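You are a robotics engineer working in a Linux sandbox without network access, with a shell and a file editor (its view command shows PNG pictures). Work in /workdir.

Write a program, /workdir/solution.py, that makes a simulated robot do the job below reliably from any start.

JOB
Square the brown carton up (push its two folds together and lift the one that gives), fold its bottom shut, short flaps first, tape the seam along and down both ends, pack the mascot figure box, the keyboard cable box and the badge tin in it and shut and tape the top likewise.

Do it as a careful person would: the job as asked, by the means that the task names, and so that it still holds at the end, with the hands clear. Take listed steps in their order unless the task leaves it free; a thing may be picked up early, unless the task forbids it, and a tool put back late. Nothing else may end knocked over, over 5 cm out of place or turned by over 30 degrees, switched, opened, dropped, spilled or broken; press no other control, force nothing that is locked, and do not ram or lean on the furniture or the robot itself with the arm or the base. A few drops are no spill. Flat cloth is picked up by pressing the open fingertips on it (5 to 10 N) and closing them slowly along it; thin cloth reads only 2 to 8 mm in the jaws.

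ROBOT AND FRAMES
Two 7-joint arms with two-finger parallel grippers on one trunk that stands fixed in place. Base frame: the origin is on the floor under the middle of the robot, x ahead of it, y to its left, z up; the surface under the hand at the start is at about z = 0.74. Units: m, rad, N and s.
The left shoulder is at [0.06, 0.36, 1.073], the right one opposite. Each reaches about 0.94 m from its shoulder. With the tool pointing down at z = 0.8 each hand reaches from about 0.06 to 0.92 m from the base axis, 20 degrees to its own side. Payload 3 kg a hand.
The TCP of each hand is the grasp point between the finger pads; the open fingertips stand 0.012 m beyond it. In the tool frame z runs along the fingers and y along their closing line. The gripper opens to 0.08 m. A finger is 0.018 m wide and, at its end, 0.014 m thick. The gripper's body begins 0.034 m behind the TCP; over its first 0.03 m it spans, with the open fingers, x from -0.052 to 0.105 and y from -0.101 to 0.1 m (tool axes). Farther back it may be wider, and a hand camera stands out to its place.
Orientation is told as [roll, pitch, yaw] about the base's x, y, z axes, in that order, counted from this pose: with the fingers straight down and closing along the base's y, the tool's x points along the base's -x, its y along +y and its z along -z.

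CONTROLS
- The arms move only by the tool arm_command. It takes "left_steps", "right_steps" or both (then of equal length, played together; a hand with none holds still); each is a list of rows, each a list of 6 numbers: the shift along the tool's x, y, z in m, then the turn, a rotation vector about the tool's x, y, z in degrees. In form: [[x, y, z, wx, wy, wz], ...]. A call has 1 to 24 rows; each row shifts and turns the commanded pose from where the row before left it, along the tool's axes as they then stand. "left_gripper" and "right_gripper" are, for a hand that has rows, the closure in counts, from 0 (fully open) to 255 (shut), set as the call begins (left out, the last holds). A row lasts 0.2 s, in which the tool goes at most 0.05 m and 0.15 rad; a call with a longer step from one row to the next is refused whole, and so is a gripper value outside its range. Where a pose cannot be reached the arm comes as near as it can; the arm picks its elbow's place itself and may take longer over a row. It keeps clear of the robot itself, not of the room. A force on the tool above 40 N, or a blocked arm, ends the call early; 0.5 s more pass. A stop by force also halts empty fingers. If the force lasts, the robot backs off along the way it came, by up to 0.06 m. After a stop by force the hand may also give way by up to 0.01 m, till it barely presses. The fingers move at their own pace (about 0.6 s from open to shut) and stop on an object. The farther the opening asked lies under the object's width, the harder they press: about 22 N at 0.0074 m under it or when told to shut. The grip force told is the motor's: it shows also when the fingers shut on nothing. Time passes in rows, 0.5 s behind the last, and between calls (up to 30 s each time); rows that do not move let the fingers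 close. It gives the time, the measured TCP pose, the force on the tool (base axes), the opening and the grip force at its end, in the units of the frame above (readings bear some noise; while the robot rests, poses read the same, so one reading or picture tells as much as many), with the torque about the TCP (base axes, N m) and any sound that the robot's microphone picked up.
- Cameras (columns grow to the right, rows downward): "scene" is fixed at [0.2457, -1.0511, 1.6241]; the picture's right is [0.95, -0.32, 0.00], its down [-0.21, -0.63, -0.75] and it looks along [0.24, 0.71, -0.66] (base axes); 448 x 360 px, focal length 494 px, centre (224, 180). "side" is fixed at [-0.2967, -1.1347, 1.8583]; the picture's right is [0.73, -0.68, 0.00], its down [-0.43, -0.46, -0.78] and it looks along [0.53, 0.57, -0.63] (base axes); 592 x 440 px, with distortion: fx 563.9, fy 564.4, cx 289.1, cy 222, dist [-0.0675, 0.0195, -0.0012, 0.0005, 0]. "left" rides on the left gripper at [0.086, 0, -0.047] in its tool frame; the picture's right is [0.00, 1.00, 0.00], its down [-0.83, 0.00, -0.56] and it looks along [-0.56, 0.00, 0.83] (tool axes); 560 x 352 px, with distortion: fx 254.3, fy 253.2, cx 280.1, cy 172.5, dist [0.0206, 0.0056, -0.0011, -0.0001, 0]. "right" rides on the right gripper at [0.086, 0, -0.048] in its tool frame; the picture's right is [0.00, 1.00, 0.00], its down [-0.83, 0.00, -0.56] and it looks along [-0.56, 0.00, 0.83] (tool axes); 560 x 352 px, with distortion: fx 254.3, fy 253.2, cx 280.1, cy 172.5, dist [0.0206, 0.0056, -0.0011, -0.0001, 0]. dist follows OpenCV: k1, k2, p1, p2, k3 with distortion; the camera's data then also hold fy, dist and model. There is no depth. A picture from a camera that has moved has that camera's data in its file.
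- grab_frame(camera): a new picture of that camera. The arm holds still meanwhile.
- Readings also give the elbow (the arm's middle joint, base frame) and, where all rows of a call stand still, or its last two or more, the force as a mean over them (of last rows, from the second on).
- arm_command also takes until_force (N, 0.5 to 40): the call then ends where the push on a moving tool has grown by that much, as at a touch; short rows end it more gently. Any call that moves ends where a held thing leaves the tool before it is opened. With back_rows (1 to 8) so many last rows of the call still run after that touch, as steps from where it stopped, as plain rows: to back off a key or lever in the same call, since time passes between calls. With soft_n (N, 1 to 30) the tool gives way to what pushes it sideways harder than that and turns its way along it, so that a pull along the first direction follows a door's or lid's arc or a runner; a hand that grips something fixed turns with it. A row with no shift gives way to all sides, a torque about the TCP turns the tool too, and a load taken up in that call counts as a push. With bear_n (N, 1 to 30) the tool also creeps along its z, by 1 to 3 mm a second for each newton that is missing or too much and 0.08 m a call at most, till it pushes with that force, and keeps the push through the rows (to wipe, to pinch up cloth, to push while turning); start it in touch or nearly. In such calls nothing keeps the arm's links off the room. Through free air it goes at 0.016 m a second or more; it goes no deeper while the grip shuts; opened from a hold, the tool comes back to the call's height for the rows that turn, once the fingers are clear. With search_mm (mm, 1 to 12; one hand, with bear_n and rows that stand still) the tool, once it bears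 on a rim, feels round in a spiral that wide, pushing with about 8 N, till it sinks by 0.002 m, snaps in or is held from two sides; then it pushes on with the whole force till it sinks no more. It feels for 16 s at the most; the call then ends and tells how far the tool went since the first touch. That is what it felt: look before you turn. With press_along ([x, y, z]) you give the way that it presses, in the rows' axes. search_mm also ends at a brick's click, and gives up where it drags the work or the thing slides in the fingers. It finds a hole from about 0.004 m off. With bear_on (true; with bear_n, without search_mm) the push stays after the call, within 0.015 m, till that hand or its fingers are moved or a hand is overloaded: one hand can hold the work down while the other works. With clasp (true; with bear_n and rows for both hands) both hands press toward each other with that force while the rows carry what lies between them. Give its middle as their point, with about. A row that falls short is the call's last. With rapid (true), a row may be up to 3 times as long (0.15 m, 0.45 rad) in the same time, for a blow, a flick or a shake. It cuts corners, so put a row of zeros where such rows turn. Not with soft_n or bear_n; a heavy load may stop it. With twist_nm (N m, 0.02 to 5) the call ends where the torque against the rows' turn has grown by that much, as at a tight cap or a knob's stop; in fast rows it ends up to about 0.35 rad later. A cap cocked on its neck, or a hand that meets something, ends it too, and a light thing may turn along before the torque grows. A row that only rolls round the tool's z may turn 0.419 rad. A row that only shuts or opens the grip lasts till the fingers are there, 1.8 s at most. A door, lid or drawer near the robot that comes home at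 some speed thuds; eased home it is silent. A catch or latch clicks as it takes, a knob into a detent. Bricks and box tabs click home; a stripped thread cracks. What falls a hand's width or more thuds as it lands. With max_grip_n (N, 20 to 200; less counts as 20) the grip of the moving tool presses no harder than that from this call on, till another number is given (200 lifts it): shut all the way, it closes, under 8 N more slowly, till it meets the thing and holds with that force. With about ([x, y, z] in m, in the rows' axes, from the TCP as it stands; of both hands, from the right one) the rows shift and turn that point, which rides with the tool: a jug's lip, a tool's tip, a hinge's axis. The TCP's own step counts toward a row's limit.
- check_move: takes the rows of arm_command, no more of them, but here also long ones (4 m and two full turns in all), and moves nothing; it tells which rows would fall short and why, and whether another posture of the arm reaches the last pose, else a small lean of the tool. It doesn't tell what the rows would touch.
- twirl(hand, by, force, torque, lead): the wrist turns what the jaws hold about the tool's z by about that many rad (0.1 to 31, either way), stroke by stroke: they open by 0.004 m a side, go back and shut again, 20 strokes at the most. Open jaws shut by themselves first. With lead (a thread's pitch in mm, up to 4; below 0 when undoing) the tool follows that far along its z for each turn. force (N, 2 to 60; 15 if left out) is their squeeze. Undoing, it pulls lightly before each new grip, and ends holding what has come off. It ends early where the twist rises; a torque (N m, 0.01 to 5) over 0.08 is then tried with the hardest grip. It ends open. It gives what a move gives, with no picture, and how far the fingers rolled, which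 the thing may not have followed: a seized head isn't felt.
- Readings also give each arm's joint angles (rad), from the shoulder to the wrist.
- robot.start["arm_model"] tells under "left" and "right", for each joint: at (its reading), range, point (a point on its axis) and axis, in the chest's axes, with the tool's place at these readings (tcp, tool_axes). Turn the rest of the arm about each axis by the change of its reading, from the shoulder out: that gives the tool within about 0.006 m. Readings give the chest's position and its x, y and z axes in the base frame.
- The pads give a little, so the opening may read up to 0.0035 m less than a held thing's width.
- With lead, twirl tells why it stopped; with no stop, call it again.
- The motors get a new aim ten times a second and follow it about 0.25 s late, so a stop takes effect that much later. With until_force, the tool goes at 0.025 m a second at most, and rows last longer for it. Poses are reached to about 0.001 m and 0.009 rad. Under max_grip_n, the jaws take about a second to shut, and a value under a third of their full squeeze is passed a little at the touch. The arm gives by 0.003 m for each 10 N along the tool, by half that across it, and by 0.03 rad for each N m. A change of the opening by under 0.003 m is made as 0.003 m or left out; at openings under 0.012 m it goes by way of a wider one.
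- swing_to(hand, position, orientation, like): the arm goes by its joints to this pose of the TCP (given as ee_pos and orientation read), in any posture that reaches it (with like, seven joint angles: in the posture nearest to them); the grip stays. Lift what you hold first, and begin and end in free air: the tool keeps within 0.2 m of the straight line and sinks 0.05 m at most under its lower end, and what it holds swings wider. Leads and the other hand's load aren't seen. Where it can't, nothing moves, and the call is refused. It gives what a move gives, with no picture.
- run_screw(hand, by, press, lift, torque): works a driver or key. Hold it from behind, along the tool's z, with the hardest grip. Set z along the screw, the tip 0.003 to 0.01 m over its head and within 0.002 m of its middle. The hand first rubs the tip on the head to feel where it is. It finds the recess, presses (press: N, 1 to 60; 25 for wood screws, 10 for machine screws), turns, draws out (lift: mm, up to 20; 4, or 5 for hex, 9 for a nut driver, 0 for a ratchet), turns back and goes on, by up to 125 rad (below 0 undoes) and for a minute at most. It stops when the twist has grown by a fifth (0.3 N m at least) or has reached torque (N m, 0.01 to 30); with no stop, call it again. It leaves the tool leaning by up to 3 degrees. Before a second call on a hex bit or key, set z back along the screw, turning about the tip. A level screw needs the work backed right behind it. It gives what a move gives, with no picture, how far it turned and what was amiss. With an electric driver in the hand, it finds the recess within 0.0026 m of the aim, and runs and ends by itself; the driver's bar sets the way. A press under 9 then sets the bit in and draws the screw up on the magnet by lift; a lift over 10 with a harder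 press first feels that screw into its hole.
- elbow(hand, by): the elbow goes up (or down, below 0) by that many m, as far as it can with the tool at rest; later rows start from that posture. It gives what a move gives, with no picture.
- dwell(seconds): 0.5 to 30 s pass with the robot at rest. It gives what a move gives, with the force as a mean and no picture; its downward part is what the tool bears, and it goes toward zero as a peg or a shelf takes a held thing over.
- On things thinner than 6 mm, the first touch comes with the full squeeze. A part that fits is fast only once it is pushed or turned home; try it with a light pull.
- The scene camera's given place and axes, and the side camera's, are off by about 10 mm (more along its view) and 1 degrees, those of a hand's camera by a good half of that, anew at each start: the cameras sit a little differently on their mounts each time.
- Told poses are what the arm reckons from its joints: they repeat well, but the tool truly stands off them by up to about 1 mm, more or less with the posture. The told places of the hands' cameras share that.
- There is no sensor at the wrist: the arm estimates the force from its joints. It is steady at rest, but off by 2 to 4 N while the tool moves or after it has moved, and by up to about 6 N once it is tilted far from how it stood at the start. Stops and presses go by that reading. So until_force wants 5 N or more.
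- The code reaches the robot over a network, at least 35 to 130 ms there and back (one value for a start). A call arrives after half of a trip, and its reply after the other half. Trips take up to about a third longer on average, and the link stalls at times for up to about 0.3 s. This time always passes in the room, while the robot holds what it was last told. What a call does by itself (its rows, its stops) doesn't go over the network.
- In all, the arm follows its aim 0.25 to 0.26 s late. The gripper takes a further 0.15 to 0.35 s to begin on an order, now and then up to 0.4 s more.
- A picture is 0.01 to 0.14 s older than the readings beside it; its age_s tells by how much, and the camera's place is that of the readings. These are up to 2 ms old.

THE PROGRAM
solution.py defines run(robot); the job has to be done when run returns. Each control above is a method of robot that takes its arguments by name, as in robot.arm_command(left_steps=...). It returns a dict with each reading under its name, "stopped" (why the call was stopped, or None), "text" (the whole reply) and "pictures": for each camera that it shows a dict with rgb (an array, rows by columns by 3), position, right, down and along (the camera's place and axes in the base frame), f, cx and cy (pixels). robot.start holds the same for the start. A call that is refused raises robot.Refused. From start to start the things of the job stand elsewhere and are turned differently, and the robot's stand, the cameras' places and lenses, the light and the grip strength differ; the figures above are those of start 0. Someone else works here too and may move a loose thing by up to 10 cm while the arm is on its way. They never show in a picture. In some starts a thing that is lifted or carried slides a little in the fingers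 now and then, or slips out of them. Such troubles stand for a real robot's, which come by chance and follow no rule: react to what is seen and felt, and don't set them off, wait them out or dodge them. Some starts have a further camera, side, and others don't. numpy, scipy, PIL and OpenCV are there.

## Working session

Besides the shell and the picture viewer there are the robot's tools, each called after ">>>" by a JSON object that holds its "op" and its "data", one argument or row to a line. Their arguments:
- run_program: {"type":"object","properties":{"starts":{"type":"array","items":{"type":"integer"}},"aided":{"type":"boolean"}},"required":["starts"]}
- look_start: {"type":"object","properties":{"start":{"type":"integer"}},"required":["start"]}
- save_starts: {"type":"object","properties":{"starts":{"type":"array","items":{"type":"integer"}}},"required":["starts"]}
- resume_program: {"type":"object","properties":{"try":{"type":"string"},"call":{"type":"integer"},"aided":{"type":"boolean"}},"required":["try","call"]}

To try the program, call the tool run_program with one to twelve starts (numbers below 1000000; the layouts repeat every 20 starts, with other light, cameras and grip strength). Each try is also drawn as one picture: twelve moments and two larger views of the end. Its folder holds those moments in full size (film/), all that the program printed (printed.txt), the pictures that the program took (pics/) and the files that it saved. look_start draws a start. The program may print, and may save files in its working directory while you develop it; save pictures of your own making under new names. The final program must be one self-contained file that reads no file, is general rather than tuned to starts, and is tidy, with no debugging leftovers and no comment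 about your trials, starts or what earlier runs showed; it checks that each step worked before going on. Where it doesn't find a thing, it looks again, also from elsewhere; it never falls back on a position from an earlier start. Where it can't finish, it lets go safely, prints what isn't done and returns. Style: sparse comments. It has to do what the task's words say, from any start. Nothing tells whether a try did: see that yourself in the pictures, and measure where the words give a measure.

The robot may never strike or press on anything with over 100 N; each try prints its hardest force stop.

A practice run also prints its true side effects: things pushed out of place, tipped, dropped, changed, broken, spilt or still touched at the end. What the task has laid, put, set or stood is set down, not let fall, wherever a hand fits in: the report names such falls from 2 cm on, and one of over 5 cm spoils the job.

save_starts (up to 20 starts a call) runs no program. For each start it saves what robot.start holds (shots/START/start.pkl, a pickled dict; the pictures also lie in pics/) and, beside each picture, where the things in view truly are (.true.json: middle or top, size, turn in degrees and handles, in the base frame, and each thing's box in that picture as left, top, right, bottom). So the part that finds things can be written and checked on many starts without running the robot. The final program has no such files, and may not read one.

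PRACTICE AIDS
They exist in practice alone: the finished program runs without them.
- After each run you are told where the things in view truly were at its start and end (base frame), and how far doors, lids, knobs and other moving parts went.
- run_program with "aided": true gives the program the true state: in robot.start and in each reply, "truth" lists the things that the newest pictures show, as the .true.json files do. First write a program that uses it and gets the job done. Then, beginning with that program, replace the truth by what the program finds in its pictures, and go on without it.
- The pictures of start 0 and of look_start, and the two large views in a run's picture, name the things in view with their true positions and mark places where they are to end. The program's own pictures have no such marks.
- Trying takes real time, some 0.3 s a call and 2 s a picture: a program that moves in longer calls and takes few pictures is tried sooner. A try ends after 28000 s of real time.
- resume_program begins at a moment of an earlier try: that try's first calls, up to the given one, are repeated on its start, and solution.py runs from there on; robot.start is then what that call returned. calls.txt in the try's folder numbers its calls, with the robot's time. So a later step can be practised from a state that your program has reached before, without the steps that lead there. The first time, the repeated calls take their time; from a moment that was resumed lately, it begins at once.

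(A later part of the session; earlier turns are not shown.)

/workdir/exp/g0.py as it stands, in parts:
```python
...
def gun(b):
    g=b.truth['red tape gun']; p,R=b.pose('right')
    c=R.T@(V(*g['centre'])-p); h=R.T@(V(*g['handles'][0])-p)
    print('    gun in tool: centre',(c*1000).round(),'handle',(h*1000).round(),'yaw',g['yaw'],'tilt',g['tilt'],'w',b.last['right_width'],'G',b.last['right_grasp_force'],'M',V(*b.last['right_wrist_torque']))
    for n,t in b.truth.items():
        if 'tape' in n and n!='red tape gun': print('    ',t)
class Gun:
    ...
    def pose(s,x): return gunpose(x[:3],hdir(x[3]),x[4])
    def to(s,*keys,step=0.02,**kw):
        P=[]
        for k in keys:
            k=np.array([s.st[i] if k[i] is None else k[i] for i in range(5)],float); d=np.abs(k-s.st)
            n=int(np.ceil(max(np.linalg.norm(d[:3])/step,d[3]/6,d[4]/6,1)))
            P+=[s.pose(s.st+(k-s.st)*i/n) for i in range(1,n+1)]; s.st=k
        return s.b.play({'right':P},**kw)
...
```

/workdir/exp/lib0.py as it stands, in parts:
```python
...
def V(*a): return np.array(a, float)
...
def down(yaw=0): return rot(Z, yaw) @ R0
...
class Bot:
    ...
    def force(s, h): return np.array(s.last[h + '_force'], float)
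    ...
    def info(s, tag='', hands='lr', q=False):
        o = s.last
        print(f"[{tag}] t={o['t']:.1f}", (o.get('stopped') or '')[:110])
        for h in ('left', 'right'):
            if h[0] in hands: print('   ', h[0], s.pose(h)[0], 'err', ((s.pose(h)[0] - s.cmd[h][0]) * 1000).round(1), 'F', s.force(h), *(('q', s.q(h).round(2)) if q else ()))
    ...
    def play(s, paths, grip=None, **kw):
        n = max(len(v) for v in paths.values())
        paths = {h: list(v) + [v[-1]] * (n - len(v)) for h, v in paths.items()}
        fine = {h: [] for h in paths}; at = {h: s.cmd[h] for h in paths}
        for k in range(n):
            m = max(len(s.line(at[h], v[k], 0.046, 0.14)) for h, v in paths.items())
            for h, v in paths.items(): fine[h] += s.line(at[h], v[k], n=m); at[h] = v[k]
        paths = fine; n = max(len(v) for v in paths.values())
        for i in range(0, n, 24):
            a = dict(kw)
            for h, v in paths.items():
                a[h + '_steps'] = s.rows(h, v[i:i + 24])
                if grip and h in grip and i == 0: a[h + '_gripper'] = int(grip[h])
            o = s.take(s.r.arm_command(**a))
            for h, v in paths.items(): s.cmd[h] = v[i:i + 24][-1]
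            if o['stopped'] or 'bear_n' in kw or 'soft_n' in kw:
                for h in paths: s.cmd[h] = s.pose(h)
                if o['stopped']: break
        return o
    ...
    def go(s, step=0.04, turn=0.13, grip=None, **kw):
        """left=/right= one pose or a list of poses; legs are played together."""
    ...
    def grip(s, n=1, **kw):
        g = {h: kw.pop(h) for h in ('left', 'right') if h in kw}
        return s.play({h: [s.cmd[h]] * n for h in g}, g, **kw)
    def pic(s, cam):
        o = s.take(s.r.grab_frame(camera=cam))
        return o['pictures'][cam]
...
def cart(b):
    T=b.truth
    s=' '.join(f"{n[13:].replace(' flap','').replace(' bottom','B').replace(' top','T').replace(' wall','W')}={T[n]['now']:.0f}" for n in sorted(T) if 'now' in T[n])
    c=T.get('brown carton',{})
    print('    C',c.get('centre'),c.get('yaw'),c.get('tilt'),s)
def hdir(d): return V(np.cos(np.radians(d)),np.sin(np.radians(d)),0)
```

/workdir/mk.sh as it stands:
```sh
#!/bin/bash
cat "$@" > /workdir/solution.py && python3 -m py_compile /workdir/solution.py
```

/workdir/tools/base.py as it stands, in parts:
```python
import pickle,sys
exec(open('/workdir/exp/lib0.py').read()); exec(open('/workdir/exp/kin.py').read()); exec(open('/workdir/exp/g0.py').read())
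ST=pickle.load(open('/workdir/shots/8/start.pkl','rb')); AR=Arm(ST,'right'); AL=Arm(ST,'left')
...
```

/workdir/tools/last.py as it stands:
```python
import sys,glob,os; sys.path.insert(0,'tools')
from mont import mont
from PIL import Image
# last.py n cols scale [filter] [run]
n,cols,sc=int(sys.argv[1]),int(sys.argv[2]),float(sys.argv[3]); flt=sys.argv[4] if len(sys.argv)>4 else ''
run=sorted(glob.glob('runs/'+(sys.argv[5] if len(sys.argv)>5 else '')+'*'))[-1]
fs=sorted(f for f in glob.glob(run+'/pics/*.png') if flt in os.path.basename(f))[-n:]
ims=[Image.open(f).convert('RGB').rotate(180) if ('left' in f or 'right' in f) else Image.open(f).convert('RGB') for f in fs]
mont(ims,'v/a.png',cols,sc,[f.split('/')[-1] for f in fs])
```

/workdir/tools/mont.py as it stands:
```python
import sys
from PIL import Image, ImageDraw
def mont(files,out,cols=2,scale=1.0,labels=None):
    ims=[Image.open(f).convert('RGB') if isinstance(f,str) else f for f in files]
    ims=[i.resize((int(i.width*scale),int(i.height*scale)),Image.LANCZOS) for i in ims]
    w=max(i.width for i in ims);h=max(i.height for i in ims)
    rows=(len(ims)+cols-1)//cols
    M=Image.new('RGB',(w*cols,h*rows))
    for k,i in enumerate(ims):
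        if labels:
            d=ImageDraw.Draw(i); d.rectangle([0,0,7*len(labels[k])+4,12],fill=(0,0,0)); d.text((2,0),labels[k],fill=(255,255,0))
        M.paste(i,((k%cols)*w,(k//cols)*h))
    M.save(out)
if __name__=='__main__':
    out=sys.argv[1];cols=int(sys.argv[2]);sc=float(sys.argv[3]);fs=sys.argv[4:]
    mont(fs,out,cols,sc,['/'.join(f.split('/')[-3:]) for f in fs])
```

>>> {"op": "resume_program", "data": {
  "try": "028_start8",
  "call": 100,
  "aided": true
}}

```text
start 8: the program ran to its end; ended at 195 s after 25 calls; force stops 3, the hardest at 54 N; side effects: prize carton is still touched; picture: runs/032_start8/film.png
truly, at the start (base frame, m): mascot figure box middle [0.667, 0.139, 0.767], turned -80.0 degrees; brown carton inside top [0.367, -0.13, 0.818], turned -76.0 degrees; keyboard cable box middle [0.573, 0.13, 0.762], turned -84.0 degrees; badge tin middle [0.478, 0.12, 0.761], turned -84.0 degrees; prize board middle [0.573, 0.13, 0.743], turned -84.0 degrees; brown carton back top flap middle [0.533, -0.243, 0.751], turned to 0.0 degrees (shut 90.0, open 0.0); brown carton back wall middle [0.447, -0.264, 0.751], turned to 178.0 degrees (shut 90.0, open 0.0); brown carton left top flap middle [0.485, -0.069, 0.748], turned to 0.0 degrees (shut 90.0, open 0.0); purple lead middle [0.605, 0.345, 0.743]; brown carton front top flap middle [0.496, -0.097, 0.742], turned to 0.0 degrees (shut 90.0, open 0.0); brown carton back bottom flap middle [0.361, -0.286, 0.751], turned to 0.0 degrees (shut 90.0, open 0.0); brown carton right bottom flap middle [0.372, -0.314, 0.744], turned to -0.0 degrees (shut 90.0, open 0.0); brown carton left wall middle [0.403, -0.09, 0.748], turned to 2.0 degrees (shut 90.0, open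 0.0); blue lead middle [0.684, 0.345, 0.743]; red tape gun middle [0.513, -0.494, 0.769], turned 0.0 degrees; carton leaflet middle [0.805, -0.258, 0.873], turned -87.0 degrees
truly, at the end (base frame, m): brown carton middle [0.147, -0.467, 0.776], turned -113.0 degrees; mascot figure box middle [0.667, 0.139, 0.767], turned -80.0 degrees; brown carton inside top [0.162, -0.507, 0.854], turned -113.0 degrees; keyboard cable box middle [0.573, 0.13, 0.762], turned -84.0 degrees; badge tin middle [0.478, 0.12, 0.761], turned -84.0 degrees; red tape gun middle [0.519, -0.493, 0.769], turned 0.0 degrees; brown carton back top flap middle [0.303, -0.546, 0.805], turned to 0.8 degrees (shut 90.0, open 0.0); brown carton back wall middle [0.241, -0.546, 0.869], turned to 89.5 degrees (shut 90.0, open 0.0); brown carton left top flap middle [0.294, -0.415, 0.801], turned to -0.4 degrees (shut 90.0, open 0.0); brown carton left wall middle [0.234, -0.415, 0.862], turned to 90.5 degrees (shut 90.0, open 0.0); brown carton back bottom flap middle [0.182, -0.526, 0.882], turned to 89.6 degrees (shut 90.0, open 0.0); brown carton left bottom flap middle [0.187, -0.448, 0.881], turned to 89.7 degrees (shut 90.0, open 0.0); prize board middle [0.573, 0.13, 0.743], turned -84.0 degrees; purple t-shirt middle [0.713, -0.661, 0.784], its own corners (two of the hem, then the upper outer ends) [[0.705, -0.568, 0.743], [0.731, -0.672, 0.742], [0.584, -0.581, 0.752], [0.772, -0.593, 0.741]], the middle of its top edge [0.681, -0.772, 0.745], 12% lying open; brown carton front bottom flap middle [0.135, -0.487, 0.835], turned to 89.5 degrees (shut 90.0, open 0.0); brown carton right top flap middle [0.215, -0.597, 0.723], turned to 1.4 degrees (shut 90.0, open 0.0)
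truly, parts that move: brown carton back top flap turns from 90 (shut) to 0 (open) degrees: 0 at the start, 0 to 1 on the way, 0.8 at the end; brown carton back wall turns from 90 (shut) to 0 (open) degrees: 178 at the start, 89.5 to 178 on the way, 89.5 at the end; brown carton left top flap turns from 90 (shut) to 0 (open) degrees: 0 at the start, -1.6 to 0 on the way, -0.4 at the end; brown carton front top flap turns from 90 (shut) to 0 (open) degrees: 0 at the start, -1 to 1 on the way, -1 at the end; brown carton back bottom flap turns from 90 (shut) to 0 (open) degrees: 0 at the start, 0 to 90.3 on the way, 89.6 at the end; brown carton right bottom flap turns from 90 (shut) to 0 (open) degrees: -0 at the start, -0 to 90 on the way, 89.7 at the end; brown carton left wall turns from 90 (shut) to 0 (open) degrees: 2 at the start, 2 to 90.5 on the way, 90.5 at the end; brown carton front bottom flap turns from 90 (shut) to 0 (open) degrees: 90.2 at the start, 89.5 to 90.3 on the way, 89.5 at the end
free -132.2 -54.7 Fe -2.5 -3.2 [-0.7  0.  15.1] 
wall -118.9 -58.1 Fe -9.0 -2.3 [-1.   0.3 15.3] 
c -113.5 -7.9 Fe -12.4 -5.7 [-2.4 -2.1 14.3] heard: rip
top -73.6 -1.9 Fe -11.7 -3.5 [-2.3 -3.  14.3] heard: rip
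    C [0.345, -0.124, 0.866] -110.0 90 backB=90 backW=91 frontB=90 frontT=1 leftB=90 leftW=89 rightB=90 rightT=-0 rightW=89
edge 100.0 -25.8 Fe -4.5 -1.4 [-2.2 -0.9 -1. ] 
    C [0.258, -0.36, 0.862] -100.0 88 backB=90 backW=91 frontB=90 frontT=1 leftB=90 leftW=89 rightB=90 rightT=0 rightW=89
hold 100.6 -26.6 Fe -2.8 -1.6 [-1.  -2.5 -0.5] 
corner 105.5 -21.4 Fe -4.9 3.4 [-1.2 -3.7 -0.8] 
down 111.4 -30.3 Fe -7.9 3.7 [-2.3 -1.9 -0.4] 
48 111.2 -33.7 Fe -5.4 4.8 [-2.4 -0.7  0.4] 
38 116.7 -79.7 Fe -2.2 -2.0 [-1.9 -2.2  0.8] 
off 150.6 -79.4 Fe -3.4 -2.6 [-2.4 -2.2  0.6] 
    C [0.25, -0.438, 0.862] -97.0 88 backB=90 backW=90 frontB=90 frontT=-1 leftB=90 leftW=90 rightB=90 rightT=1 rightW=90
    gun in tool: centre [-49.  18.  -2.] handle [44.  0. -2.] yaw 70.0 tilt 90 w 0.0218 G 37.9 M [-0.89 -0.12  0.08]
    C [0.251, -0.442, 0.861] -99.0 88 backB=90 backT=0 backW=90 frontB=90 frontT=-1 leftB=90 leftT=-2 leftW=90 rightB=90 rightT=1 rightW=90
    gun in tool: centre [-51.  18. 196.] handle [ 43.   0. 196.] yaw 0.0 tilt 0 w 0.0518 G 0.0 M [-0.53  0.09  0.01]
    C [0.147, -0.467, 0.776] -113.0 53 backB=90 backT=1 backW=90 frontB=90 frontT=-1 leftB=90 leftT=-0 leftW=90 rightB=90 rightT=1 rightW=90
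[] t=195.0 
    l [ 0.3384 -0.0108  0.93  ] err [-53.2 -79.3  52. ] F [-0.6 -2.5  0.2] q [-0.85  0.56  1.64  2.78 -2.85  0.84 -0.66]
    r [ 0.4679 -0.5104  0.9653] err [-0.1 -0.4 -1.7] F [-0.7  1.6 -2.2] q [-0.85 -0.2   0.5   2.57  0.14  0.75 -0.45]
```

```bash
cd /workdir; ls runs/032_start8 runs/032_start8/film runs/032_start8/pics | tail -40; tail -28 runs/032_start8/calls.txt; python3 tools/last.py 6 3 1.0
```

```text
runs/032_start8:
calls.txt
film
film.png
pics
printed.txt
solution.py
truth.jsonl

runs/032_start8/film:
00_152s.png
01_152s.png
02_152s.png
03_162s.png
04_172s.png
05_175s.png
06_175s.png
07_181s.png
08_191s.png
09_195s.png
10_195s.png
11_195s.png

runs/032_start8/pics:
132_scene.json
132_scene.png
146_scene.json
146_scene.png
151_scene.json
151_scene.png
153_left.json
153_left.png
159_scene.json
159_scene.png
160_side.json
160_side.png
98 152.2 s arm_command
99 152.3 s grab_frame
100 152.5 s grab_frame
101 153.7 s arm_command
102 155.8 s arm_command
103 157.5 s arm_command
104 159.5 s arm_command
105 162.0 s arm_command
106 163.8 s arm_command
107 167.4 s arm_command
108 170.3 s arm_command
109 171.7 s arm_command
110 173.0 s arm_command
111 174.9 s arm_command
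112 175.0 s grab_frame
113 176.0 s arm_command
114 177.4 s arm_command
115 179.1 s arm_command
116 181.2 s arm_command
117 181.4 s grab_frame
118 183.8 s arm_command
119 184.0 s grab_frame
120 189.4 s arm_command
121 191.1 s arm_command
122 193.2 s arm_command
123 195.0 s arm_command
124 195.1 s grab_frame
125 195.3 s grab_frame
```

View /workdir/runs/032_start8/film.png

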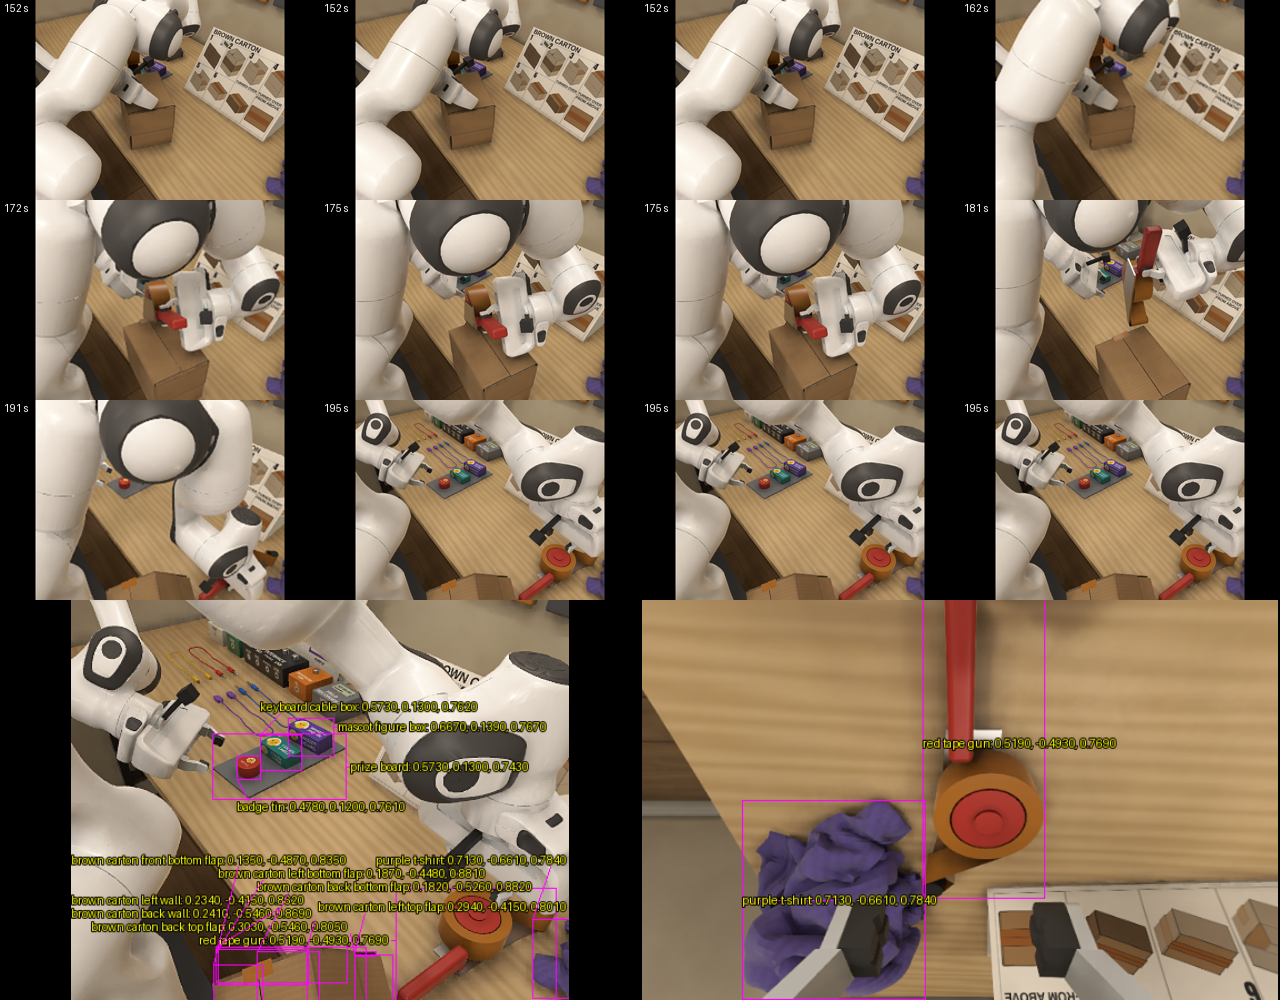

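```bash
cd /workdir
cat > exp/e23.py <<'E'
def run(robot):
    b = Bot(robot)
    C=V(0.4165,-0.1495,0.919); psi=250; e=hdir(psi); n=np.cross(Z,e)
    at=lambda s,h,y=0:C+s*e+h*Z+y*n
    G=Gun(b,at(-.135,-.05),psi,-20); b.cmd['right']=G.pose(G.st)
    b.go(left=(b.cmd['left'][0]-.004*Z,None),step=.003)
    B=np.array([e,n,Z])
    def rep(t):
        p,R=b.pose('right'); r=p+R@V(-0.1865,-0.033,0); pc,Rc=b.cmd['right']
        print(t,(B@(r-C)*1000).round(),'dp',(B@(p-pc)*1000).round(),'dR',np.degrees(B@Rot.from_matrix(R@Rc.T).as_rotvec()).round(1),'F',(B@b.force('right')).round(),'M',(B@V(*b.last['right_wrist_torque'])).round(1),'w',b.last['right_width'],'L',(B@b.force('left')).round(),b.last['text'].split('\n')[-1][7:30]*('heard' in b.last['text']))
    G.to([*at(-.13,-.055),None,-50]); rep('free')
    G.to([*at(-.116,-.055),None,None],step=.004); rep('wall')
    G.to([*at(-.116,-.002),None,None],step=.008); rep('c')
    for x in (.5,1,1.57): G.to([*at(-.1085-.008*np.cos(x),-.002+.010*np.sin(x)),None,-50+15*x],step=.008); rep('k')
    G.to([*at(-.09,.008),None,-20],step=.008); rep('top')
    G.to([*at(-.07,.008),None,-10],step=.008); rep('top'); cart(b); gun(b); b.info(q=True); b.pic('side'); b.pic('right');b.pic('left')
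    b.grip(5,right=255); rep('wait')
E
./mk.sh exp/lib0.py exp/g0.py exp/e23.py
```

```text
(no output)
```

>>> {"op": "resume_program", "data": {
  "try": "028_start8",
  "call": 100,
  "aided": true
}}

```text
start 8: the program ran to its end; ended at 167 s after 13 calls; force stops 0; side effects: prize carton back bottom is still touched; prize carton front bottom is still touched; prize tape gun is still touched; picture: runs/033_start8/film.png
truly, at the start (base frame, m): mascot figure box middle [0.667, 0.139, 0.767], turned -80.0 degrees; brown carton inside top [0.367, -0.13, 0.818], turned -76.0 degrees; keyboard cable box middle [0.573, 0.13, 0.762], turned -84.0 degrees; badge tin middle [0.478, 0.12, 0.761], turned -84.0 degrees; prize board middle [0.573, 0.13, 0.743], turned -84.0 degrees; brown carton back top flap middle [0.533, -0.243, 0.751], turned to 0.0 degrees (shut 90.0, open 0.0); brown carton back wall middle [0.447, -0.264, 0.751], turned to 178.0 degrees (shut 90.0, open 0.0); brown carton left top flap middle [0.485, -0.069, 0.748], turned to 0.0 degrees (shut 90.0, open 0.0); purple lead middle [0.605, 0.345, 0.743]; brown carton front top flap middle [0.496, -0.097, 0.742], turned to 0.0 degrees (shut 90.0, open 0.0); brown carton back bottom flap middle [0.361, -0.286, 0.751], turned to 0.0 degrees (shut 90.0, open 0.0); brown carton right bottom flap middle [0.372, -0.314, 0.744], turned to -0.0 degrees (shut 90.0, open 0.0); brown carton left wall middle [0.403, -0.09, 0.748], turned to 2.0 degrees (shut 90.0, open 0.0); blue lead middle [0.684, 0.345, 0.743]; red tape gun middle [0.513, -0.494, 0.769], turned 0.0 degrees; carton leaflet middle [0.805, -0.258, 0.873], turned -87.0 degrees
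truly, at the end (base frame, m): brown carton middle [0.345, -0.124, 0.866], turned -110.0 degrees; mascot figure box middle [0.667, 0.139, 0.767], turned -80.0 degrees; brown carton inside top [0.417, -0.15, 0.911], turned -110.0 degrees; keyboard cable box middle [0.573, 0.13, 0.762], turned -84.0 degrees; brown carton right bottom flap middle [0.394, -0.216, 0.913], turned to 90.0 degrees (shut 90.0, open 0.0); brown carton front bottom flap middle [0.381, -0.137, 0.917], turned to 90.3 degrees (shut 90.0, open 0.0); brown carton back bottom flap middle [0.452, -0.165, 0.917], turned to 90.3 degrees (shut 90.0, open 0.0); red tape gun middle [0.462, -0.028, 1.073], turned 72.0 degrees; brown carton right wall middle [0.38, -0.251, 0.866], turned to 89.0 degrees (shut 90.0, open 0.0); brown carton left bottom flap middle [0.439, -0.086, 0.913], turned to 90.0 degrees (shut 90.0, open 0.0); brown carton back wall middle [0.488, -0.178, 0.866], turned to 91.0 degrees (shut 90.0, open 0.0); brown carton left wall middle [0.453, -0.051, 0.866], turned to 89.0 degrees (shut 90.0, open 0.0); brown carton right top flap middle [0.38, -0.251, 0.781], turned to -0.0 degrees (shut 90.0, open 0.0); brown carton front top flap middle [0.345, -0.124, 0.778], turned to 0.8 degrees (shut 90.0, open 0.0); prize board middle [0.573, 0.13, 0.743], turned -84.0 degrees; carton leaflet middle [0.805, -0.258, 0.873], turned -87.0 degrees
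truly, parts that move: brown carton back top flap turns from 90 (shut) to 0 (open) degrees: 0 at the start, 0 to 0 on the way, 0 at the end; brown carton back wall turns from 90 (shut) to 0 (open) degrees: 178 at the start, 91 to 178 on the way, 91 at the end; brown carton left top flap turns from 90 (shut) to 0 (open) degrees: 0 at the start, 0 to 0 on the way, 0 at the end; brown carton front top flap turns from 90 (shut) to 0 (open) degrees: 0 at the start, 0 to 0.9 on the way, 0.8 at the end; brown carton back bottom flap turns from 90 (shut) to 0 (open) degrees: 0 at the start, 0 to 90.3 on the way, 90.3 at the end; brown carton right bottom flap turns from 90 (shut) to 0 (open) degrees: -0 at the start, -0 to 90 on the way, 90 at the end; brown carton left wall turns from 90 (shut) to 0 (open) degrees: 2 at the start, 2 to 89 on the way, 89 at the end; brown carton front bottom flap turns from 90 (shut) to 0 (open) degrees: 90.2 at the start, 90.2 to 90.3 on the way, 90.3 at the end
free [-132.   -1.  -55.] dp [15. -1. 25.] dR [-0.1  9.   0.1] F [-2. -1. -3.] M [ 0.4 -0.3  0.3] w 0.0218 L [ 0. -1. 15.] 
wall [-119.   -2.  -57.] dp [13. -2. 22.] dR [-0.3  8.9 -0. ] F [-6.  2. -2.] M [ 0.3 -0.2  0.3] w 0.0218 L [-0. -1. 15.] 
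c [-116.   -1.   -8.] dp [19. -1. 22.] dR [-0.  10.2  0.3] F [-10.  -0.  -5.] M [0.2 0.6 0.2] w 0.0221 L [ 2. -1. 15.] rip
k [-114.   -0.    0.] dp [23. -1. 21.] dR [0.1 9.7 0.2] F [-11.   1.  -2.] M [0.1 0.3 0. ] w 0.0224 L [ 2. -1. 15.] 
k [-109.   -1.    5.] dp [27. -1. 18.] dR [-0.1  9.1  0. ] F [-8. -1. -2.] M [ 0.1 -0.   0.1] w 0.0221 L [ 3. -0. 14.] rip
k [-108.   -1.    5.] dp [29. -1. 15.] dR [-0.1 10.2  0.1] F [-11.   0.  -1.] M [0.2 0.5 0.1] w 0.0221 L [ 2. -1. 14.] 
top [-94.  -2.   7.] dp [28. -1. 14.] dR [-0.5 10.8  0.2] F [-14.   2.  12.] M [0.1 0.7 0. ] w 0.0238 L [ 2. -1. 15.] 
top [-74.  -1.   3.] dp [31. -1.  4.] dR [-0.1 10.8 -0. ] F [-13.  -1.   8.] M [0.4 0.9 0.3] w 0.0261 L [ 3.  0. 14.] 
    C [0.345, -0.123, 0.866] -110.0 90 backB=90 backW=91 frontB=90 frontT=1 leftB=90 leftW=89 rightB=90 rightT=-0 rightW=89
    gun in tool: centre [-36.  26.  -2.] handle [ 51. -11.  -2.] yaw 72.0 tilt 90 w 0.0261 G 37.7 M [ 0.67 -0.67  0.28]
[] t=165.2 
    l [ 0.4001 -0.1811  0.933 ] err [-1.  -1.2  3.5] F [-0.6 -2.5 13.7] q [-1.15 -0.59  2.2   2.08 -0.62  0.46 -1.39]
    r [ 0.4511 -0.0513  1.109 ] err [-11.5 -28.5   4.1] F [ 3.8 12.   8.4] q [-0.24  0.61  0.69  1.67  0.77  2.1   0.92]
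wait [-74.  -1.   3.] dp [31. -1.  4.] dR [-0.2 10.9 -0. ] F [-12.  -1.   9.] M [0.5 0.9 0.2] w 0.0261 L [ 3. -0. 15.]
```

```bash
cd /workdir; tail -14 runs/028_start8/solution.py | cut -c1-220; cat runs/028_start8/printed.txt | cut -c1-200; tail -12 runs/029_start8/solution.py | cut -c1-200; cat runs/029_start8/printed.txt | cut -c1-200;  cat runs/030_start8/printed.txt | cut -c1-200
```

```text
def run(robot):
    b = Bot(robot)
    C=V(0.4165,-0.1495,0.919); psi=250; e=hdir(psi); n=np.cross(Z,e)
    g=b.truth.get('red tape gun',{'yaw':0,'centre':[0.513,-0.494,0.769]}); u=hdir(g['yaw']); v=np.cross(Z,u)
    p=V(*g['centre'])-0.045*u-0.016*v; p[2]=0.767; R=down(g['yaw'])
    b.go(right=[(V(.5,-.36,1.04),down(120)),(V(.48,-.48,1.0),down(30)),(p+0.1*Z,R),(p,R)],grip={'right':90})
    b.grip(right=255,n=3); b.go(right=(p+0.03*Z,R),step=0.01)
    at=lambda s,h,y=0:C+s*e+h*Z+y*n
    G=Gun(b,at(.16,.04,.09),psi,0)
    b.go(right=[(p+0.25*Z,R),G.pose(G.st)],step=0.03,turn=0.1); b.info('use',q=True); b.pic('side')
    G.to([*at(-.15,.04,.09),None,0],[*at(-.15,0,0),None,-10],[*at(-.135,-.05),None,-20],step=.03); b.info('ready',q=True); b.pic('side'); b.pic('scene')
    G.to([*at(-.1185,-.05),None,None],step=.003); say(b,'wall'); b.pic('right')
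    G.to([*at(-.1185,-.002),None,None],step=.008); say(b,'up'); b.pic('right'); gun(b)
    G.to(*[[*at(-.1085-.010*np.cos(x),-.002+.011*np.sin(x)),None,None] for x in (.4,.8,1.2,1.57)],[*at(-.07,.009),None,-10],step=.006); say(b,'top'); b.pic('right'); b.pic('scene'); b.pic('side'); gun(b)
[use] t=148.0 
    l [ 0.4011 -0.1799  0.9335] err [ 0.5 -0.4 -0.2] F [-1.5 -1.4  7.7] q [-1.14 -0.6   2.18  2.09 -0.6   0.45 -1.4 ]
    r [ 0.4596 -0.2996  1.1458] err [2.  0.  0.3] F [ 0.6  0.9 -2.7] q [-0.2   0.42  0.14  1.64  0.52  2.57  0.52]
[ready] t=152.2 
    l [ 0.401  -0.1799  0.9335] err [ 0.4 -0.4 -0.2] F [-2.4 -2.2  6.9] q [-1.14 -0.6   2.18  2.09 -0.6   0.45 -1.4 ]
    r [0.4938 0.0673 1.0327] err [-1.3  0.9 -0.3] F [ 2.3  1.8 -3.7] q [0.29 0.91 0.26 1.2  0.97 2.13 1.29]
wall [-1.8 -0.9  7.3] [ 0.5  5.4 -2.5] 
    C [0.345, -0.122, 0.866] -110.0 90 backB=90 backT=6 backW=91 frontB=90 frontT=1 leftB=90 leftT=0 leftW=89 rightB=90 rightT=-0 rightW=89
up [-1.8 -1.2  7.2] [ 0.9  0.1 -3.7] 
    C [0.345, -0.122, 0.866] -110.0 90 backB=90 backT=6 backW=91 frontB=90 frontT=1 leftB=90 leftT=0 leftW=89 rightB=90 rightT=-0 rightW=89
    gun in tool: centre [-43.  18.  -2.] handle [50.  1. -2.] yaw -111.0 tilt 90 w 0.0218 G 38.1 M [-0.58 -0.02 -0.11]
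top [-2.8 -1.   8. ] [ 0.   6.3 -0.7] 
    C [0.345, -0.122, 0.866] -110.0 90 backB=90 backT=6 backW=91 frontB=90 frontT=1 leftB=90 leftT=0 leftW=89 rightB=90 rightT=-0 rightW=89
    gun in tool: centre [-43.  18.  -1.] handle [50.  1. -1.] yaw -110.0 tilt 90 w 0.0218 G 38.0 M [-0.87  0.03  0.39]
    return P-R@V(-0.009*np.clip(8*(m@R[:,0]),-1,1),0,0.012),R
def say(b,tag): print(tag,b.force('left'),b.force('right'),(b.last['stopped'] or '')[:70]); cart(b)
def run(robot):
    b = Bot(robot)
    C=V(0.4165,-0.1495,0.919); psi=250; e=hdir(psi); n=np.cross(Z,e)
    at=lambda s,h,y=0:C+s*e+h*Z+y*n
    G=Gun(b,at(-.07,.009),psi,-10); b.cmd['right']=G.pose(G.st)
    G.to([*at(-.07,.007),None,None]); say(b,'press')
    p=b.cmd['left'][0]
    b.go(left=[(p+.015*Z,None),(p+.03*Z-.13*n-.03*e,None)]); say(b,'left off')
    b.go(left=cam_pose(at(-.15,.07,-.17),at(-.09,-.01),e)); b.info('look'); b.pic('left')
    G.to([*at(.04,.007),None,15],step=.01); say(b,'mid'); b.pic('left'); b.pic('scene'); b.pic('side'); gun(b)
press [-2.5 -1.9  7.5] [1.3 5.3 5.3] 
    C [0.345, -0.122, 0.866] -110.0 90 backB=90 backW=91 frontB=90 frontT=1 leftB=90 leftW=89 rightB=90 rightT=-0 rightW=89
left off [-1.4 -2.8  0.6] [-0.4  3.6  4.4] 
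    C [0.345, -0.122, 0.866] -110.0 90 backB=90 backW=91 frontB=90 frontT=1 leftB=90 leftW=89 rightB=90 rightT=-0 rightW=89
[look] t=164.9 
    l [0.3512 0.0055 0.9105] err [-1.   0.4 -2.8] F [-1.5 -2.3 -0.1]
    r [ 0.4624 -0.0214  1.1054] err [-0.2  1.4  1.5] F [0.5 1.6 6. ]
mid [-1.8 -1.5 -0.1] [2.  5.  9.4] 
    C [0.344, -0.122, 0.866] -110.0 90 backB=90 backW=91 frontB=90 frontT=1 leftB=90 leftT=0 leftW=89 rightB=90 rightT=-0 rightW=89
    gun in tool: centre [-43.  17.  -2.] handle [50. -0. -3.] yaw 71.0 tilt 90 w 0.0218 G 38.3 M [-0.26 -0.26  0.32]
edge [-1.7 -1.1 -0.3] [1.8 1.8 1.7] 
    C [0.342, -0.121, 0.866] -110.0 90 backB=90 backW=91 frontB=90 frontT=2 leftB=90 leftW=89 rightB=90 rightT=-0 rightW=89
hold [-2.7 -0.3 13.4] [0.  1.7 1.8] 
    C [0.342, -0.121, 0.866] -110.0 90 backB=90 backW=91 frontB=90 frontT=1 leftB=90 leftW=89 rightB=90 rightT=-0 rightW=89
corner [-2.3 -0.8 14.3] [ 0.2  1.6 -3.4] 
    C [0.342, -0.121, 0.866] -110.0 90 backB=90 backW=91 frontB=90 frontT=1 leftB=90 leftW=89 rightB=90 rightT=-0 rightW=89
down [-1.7 -1.1 14.1] [ 1.2  0.9 -1.2] 
    C [0.342, -0.121, 0.866] -110.0 90 backB=90 backW=91 frontB=90 frontT=1 leftB=90 leftW=89 rightB=90 rightT=-0 rightW=89
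    gun in tool: centre [-44.  17.  -2.] handle [50.  0. -2.] yaw 71.0 tilt 90 w 0.0218 G 38.1 M [-0.97 -0.22  0.42]
40 [-2.  -1.9 14.3] [-3.1 -2.1 -3.9] 
    C [0.342, -0.121, 0.866] -110.0 90 backB=90 backW=91 frontB=90 frontT=1 leftB=90 leftW=89 rightB=90 rightT=-0 rightW=89
.3961, 1.353]
right joints allow a turn about the tool's z of: [2.618, -4.538]
chest position: [0.0001, -0.0, 1.0729]
chest axes: [[1.0, 0.0, 0.0], [0.0, 1.0, 0.0002], [0.0, -0.0002, 1.0]]
heard: snap
28 [-1.8 -1.1 14.2] [-2.9 -5.9  0.5] 
    C [0.342, -0.121, 0.866] -110.0 90 backB=90 backW=91 frontB=90 frontT=1 leftB=90 leftW=89 rightB=90 rightT=-0 rightW=89
, -0.385, 1.3559]
right joints allow a turn about the tool's z of: [2.443, -3.491]
chest position: [-0.0003, -0.0, 1.0729]
chest axes: [[1.0, 0.0, 0.0004], [0.0, 1.0, 0.0002], [-0.0004, -0.0002, 1.0]]
off [-2.3 -1.3 14.2] [ 1.9  2.8 -3.5] 
    C [0.342, -0.121, 0.866] -110.0 90 backB=90 backW=91 frontB=90 frontT=1 leftB=90 leftW=89 rightB=90 rightT=-0 rightW=89
: [0.2179, -0.391, 1.357]
right joints allow a turn about the tool's z of: [2.443, -3.491]
chest position: [-0.0, 0.0002, 1.0729]
chest axes: [[1.0, 0.0, 0.0001], [0.0, 1.0, 0.0], [-0.0001, 0.0, 1.0]]
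away [-2.5 -1.3 14.3] [-0.3  3.  -3.9] 
    C [0.342, -0.121, 0.866] -110.0 90 backB=90 backW=91 frontB=90 frontT=1 leftB=90 leftW=89 rightB=90 rightT=-0 rightW=89
    gun in tool: centre [-43.  17.  -3.] handle [50. -0. -2.] yaw 71.0 tilt 90 w 0.0218 G 38.1 M [-0.83  0.09  0.26]
```

```bash
cd /workdir; cat runs/031_start8/printed.txt | cut -c1-160; cat > exp/e24.py <<'E'
def run(robot):
    b = Bot(robot)
    C=V(0.4165,-0.1495,0.919); psi=250; e=hdir(psi); n=np.cross(Z,e)
    at=lambda s,h,y=0:C+s*e+h*Z+y*n
    G=Gun(b,at(-.135,-.05),psi,-20); b.cmd['right']=G.pose(G.st)
    rows=b.rows('right',[G.pose(np.r_[at(-.135,-.05),psi,x]) for x in range(-25,-61,-5)])
    o=robot.check_move(right_steps=rows); print(o)
    G.to([*at(-.13,-.055),None,-50]); print(b.last['text']); print([k for k in b.last])
E
./mk.sh exp/lib0.py exp/g0.py exp/e24.py
```

```text
free -130.0 -80.1 Fe -0.9 -3.3 [-0.6  0.3 19.9] 
wall -119.5 -81.7 Fe -5.5 -2.0 [-0.3 -0.3 20.2] 
a -119.3 -61.6 Fe -7.3 -4.2 [-0.5 -0.4 20.1] 
b -117.9 -37.1 Fe -6.1 -4.1 [-0.5 -0.3 20.1] 
c -117.3 -4.6 Fe -6.7 -4.5 [-1.3 -1.6 20.7] heard: rip
    C [0.345, -0.123, 0.866] -110.0 90 backB=90 backW=91 frontB=90 frontT=1 leftB=90 leftW=89 rightB=90 rightT=-0 rightW=89
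top -69.1 9.5 Fe -4.1 2.7 [-1.3 -1.8 20.3] heard: rip, rip
```

>>> {"op": "resume_program", "data": {
  "try": "028_start8",
  "call": 100,
  "aided": false
}}

```text
start 8: the program ran to its end; ended at 155 s after 2 calls; force stops 0; side effects: prize carton back bottom is still touched; prize carton front bottom is still touched; prize tape gun is still touched; picture: runs/034_start8/film.png
truly, at the start (base frame, m): mascot figure box middle [0.667, 0.139, 0.767], turned -80.0 degrees; brown carton inside top [0.367, -0.13, 0.818], turned -76.0 degrees; keyboard cable box middle [0.573, 0.13, 0.762], turned -84.0 degrees; badge tin middle [0.478, 0.12, 0.761], turned -84.0 degrees; prize board middle [0.573, 0.13, 0.743], turned -84.0 degrees; brown carton back top flap middle [0.533, -0.243, 0.751], turned to 0.0 degrees (shut 90.0, open 0.0); brown carton back wall middle [0.447, -0.264, 0.751], turned to 178.0 degrees (shut 90.0, open 0.0); brown carton left top flap middle [0.485, -0.069, 0.748], turned to 0.0 degrees (shut 90.0, open 0.0); purple lead middle [0.605, 0.345, 0.743]; brown carton front top flap middle [0.496, -0.097, 0.742], turned to 0.0 degrees (shut 90.0, open 0.0); brown carton back bottom flap middle [0.361, -0.286, 0.751], turned to 0.0 degrees (shut 90.0, open 0.0); brown carton right bottom flap middle [0.372, -0.314, 0.744], turned to -0.0 degrees (shut 90.0, open 0.0); brown carton left wall middle [0.403, -0.09, 0.748], turned to 2.0 degrees (shut 90.0, open 0.0); blue lead middle [0.684, 0.345, 0.743]; red tape gun middle [0.513, -0.494, 0.769], turned 0.0 degrees; carton leaflet middle [0.805, -0.258, 0.873], turned -87.0 degrees
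truly, at the end (base frame, m): brown carton middle [0.345, -0.122, 0.866], turned -110.0 degrees; mascot figure box middle [0.667, 0.139, 0.767], turned -80.0 degrees; brown carton inside top [0.417, -0.148, 0.911], turned -110.0 degrees; keyboard cable box middle [0.573, 0.13, 0.762], turned -84.0 degrees; badge tin middle [0.478, 0.12, 0.761], turned -84.0 degrees; brown carton right bottom flap middle [0.394, -0.215, 0.913], turned to 89.9 degrees (shut 90.0, open 0.0); brown carton front bottom flap middle [0.381, -0.135, 0.917], turned to 90.2 degrees (shut 90.0, open 0.0); brown carton back bottom flap middle [0.453, -0.164, 0.917], turned to 90.0 degrees (shut 90.0, open 0.0); red tape gun middle [0.506, 0.096, 0.947], turned -110.0 degrees; brown carton right wall middle [0.381, -0.25, 0.866], turned to 88.9 degrees (shut 90.0, open 0.0); brown carton left bottom flap middle [0.44, -0.085, 0.913], turned to 89.9 degrees (shut 90.0, open 0.0); brown carton back wall middle [0.489, -0.177, 0.866], turned to 91.1 degrees (shut 90.0, open 0.0); brown carton left wall middle [0.453, -0.049, 0.866], turned to 88.9 degrees (shut 90.0, open 0.0); brown carton right top flap middle [0.38, -0.25, 0.781], turned to -0.0 degrees (shut 90.0, open 0.0); brown carton front top flap middle [0.346, -0.122, 0.778], turned to 0.9 degrees (shut 90.0, open 0.0); prize board middle [0.573, 0.13, 0.743], turned -84.0 degrees
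truly, parts that move: brown carton back top flap turns from 90 (shut) to 0 (open) degrees: 0 at the start, 0 to 0 on the way, 0 at the end; brown carton back wall turns from 90 (shut) to 0 (open) degrees: 178 at the start, 91.1 to 178 on the way, 91.1 at the end; brown carton left top flap turns from 90 (shut) to 0 (open) degrees: 0 at the start, 0 to 0 on the way, 0 at the end; brown carton front top flap turns from 90 (shut) to 0 (open) degrees: 0 at the start, 0 to 0.9 on the way, 0.9 at the end; brown carton back bottom flap turns from 90 (shut) to 0 (open) degrees: 0 at the start, 0 to 90 on the way, 90 at the end; brown carton right bottom flap turns from 90 (shut) to 0 (open) degrees: -0 at the start, -0 to 89.9 on the way, 89.9 at the end; brown carton left wall turns from 90 (shut) to 0 (open) degrees: 2 at the start, 2 to 88.9 on the way, 88.9 at the end; brown carton front bottom flap turns from 90 (shut) to 0 (open) degrees: 90.2 at the start, 90.2 to 90.2 on the way, 90.2 at the end
{'stopped': None, 'text': 'right hand would fall short: row 4, 5, 6, 7, 8 (row 4: the arm would meet the other arm; short by 0.008 m and 0.035 rad; no clear posture reaches the last pose from here; it does with the tool turned by [0.087, 0.244, -0.454] rad about the base axes)', 'right hand would fall short': 'row 4, 5, 6, 7, 8 (row 4: the arm would meet the other arm; short by 0.008 m and 0.035 rad; no clear posture reaches the last pose from here; it does with the tool turned by [0.087, 0.244, -0.454] rad about the base axes)', 'pictures': {}}
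t: 154.6
left_ee_pos: [0.4007, -0.1798, 0.9334]
left_orientation: [0.003, 0.785, -3.122]
left_force: [-2.0, -1.7, 6.8]
left_wrist_torque: [0.2, -0.42, 0.48]
left_width: 0.0799
left_grasp_force: 0.1
left_joint angles: [-1.152, -0.588, 2.194, 2.084, -0.623, 0.456, -1.386]
left_elbow: [0.034, 0.1361, 1.3089]
right_ee_pos: [0.5086, 0.1089, 0.9912]
right_orientation: [-1.573, 0.904, -1.915]
right_force: [1.5, 1.9, -1.3]
right_wrist_torque: [-0.71, -0.45, 0.08]
right_width: 0.0218
right_grasp_force: 37.8
right_joint angles: [0.265, 1.168, 0.466, 0.929, 0.841, 2.07, 1.735]
right_elbow: [0.359, -0.24, 1.1288]
right hand out of reach, approached as far as the arm can: row 4 (row 4: the arm would meet the other arm; short by 0.019 m and 0.105 rad)
right joints allow a turn about the tool's z of: [0.0, -2.793]
chest position: [0.0001, 0.0003, 1.0729]
chest axes: [[1.0, 0.0001, 0.0], [-0.0001, 1.0, -0.0001], [0.0, 0.0001, 1.0]]
['stopped', 'text', 't', 'left_ee_pos', 'left_orientation', 'left_force', 'left_wrist_torque', 'left_width', 'left_grasp_force', 'left_joint angles', 'left_elbow', 'right_ee_pos', 'right_orientation', 'right_force', 'right_wrist_torque', 'right_width', 'right_grasp_force', 'right_joint angles', 'right_elbow', 'right hand out of reach, approached as far as the arm can', "right joints allow a turn about the tool's z of", 'chest position', 'chest axes', 'pictures']
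```

```bash
cd /workdir
python3 - <<'E'
s=open('/workdir/exp/lib0.py').read()
s=s.replace("            if o['stopped'] or 'bear_n' in kw","            short=[o[k] for k in o if 'out of reach' in k]\n            if short: print('SHORT',str(short)[:150]); o['stopped']=o['stopped'] or 'short'\n            if o['stopped'] or 'bear_n' in kw")
open('/workdir/exp/lib0.py','w').write(s)
E
tail -3 runs/031_start8/calls.txt
cat > exp/e25.py <<'E'
def run(robot):
    b = Bot(robot)
    C=V(0.4165,-0.1495,0.919); psi=250; e=hdir(psi); n=np.cross(Z,e)
    at=lambda s,h,y=0:C+s*e+h*Z+y*n
    G=Gun(b,at(-.07,.007),psi,-10); b.cmd['right']=G.pose(G.st)
    B=np.array([e,n,Z])
    def rep(t):
        p,R=b.pose('right'); r=p+R@V(-0.1865,-0.033,0); pc,Rc=b.cmd['right']; c=b.truth['brown carton']
        print(t,(B@(r-C)*1000).round(),'dR',np.degrees(B@Rot.from_matrix(R@Rc.T).as_rotvec()).round(1),'F',(B@b.force('right')).round(),'C',(B@(V(*c['centre'])-C)*1000).round(),c['yaw'],b.last.get('heard',''))
    b.go(left=(b.cmd['left'][0]+.12*Z+.05*Y,None)); b.pic('scene'); rep('0')
    G.to([*at(.04,.007),None,15],step=.012); rep('mid')
    G.to([*at(.095,.007),None,45],step=.012); rep('edge')
    G.to(*[[*at(.1085+.010*np.sin(x),-.002+.010*np.cos(x)),None,60] for x in (0,.4,.8,1.2,1.57)],step=.006); rep('corner')
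    G.to([*at(.1175,-.04),None,60],step=.008); rep('down')
    G.to([*at(.1165,-.075),None,60],step=.008); rep('down'); b.pic('scene')
    for f in (52,46,40,34):
        G.to([*at(.1165,-.075),None,f]); rep(f)
        if 'snap' in str(b.last.get('heard')): break
    G.to([*at(.15,-.075),None,None],step=.008); rep('off'); cart(b)
    G.to([*at(.2,.03,.05),None,15],step=.02); b.pic('scene'); rep('away')
    u=hdir(0); v=np.cross(Z,u); p=V(0.513,-0.494,0.767)-0.045*u-0.016*v; R=down(0)
    b.go(right=[(p+.25*Z,R),(p+.02*Z,R)],step=.03,turn=.1); b.go(right=(p,R),step=.005); b.grip(right=90,n=3); b.go(right=(p+.28*Z,R)); gun(b); b.pic('scene'); b.pic('side'); cart(b); b.info(q=True)
E
./mk.sh exp/lib0.py exp/g0.py exp/e25.py
```

```text
108 167.9 s arm_command
109 171.1 s arm_command
110 171.2 s grab_frame
```

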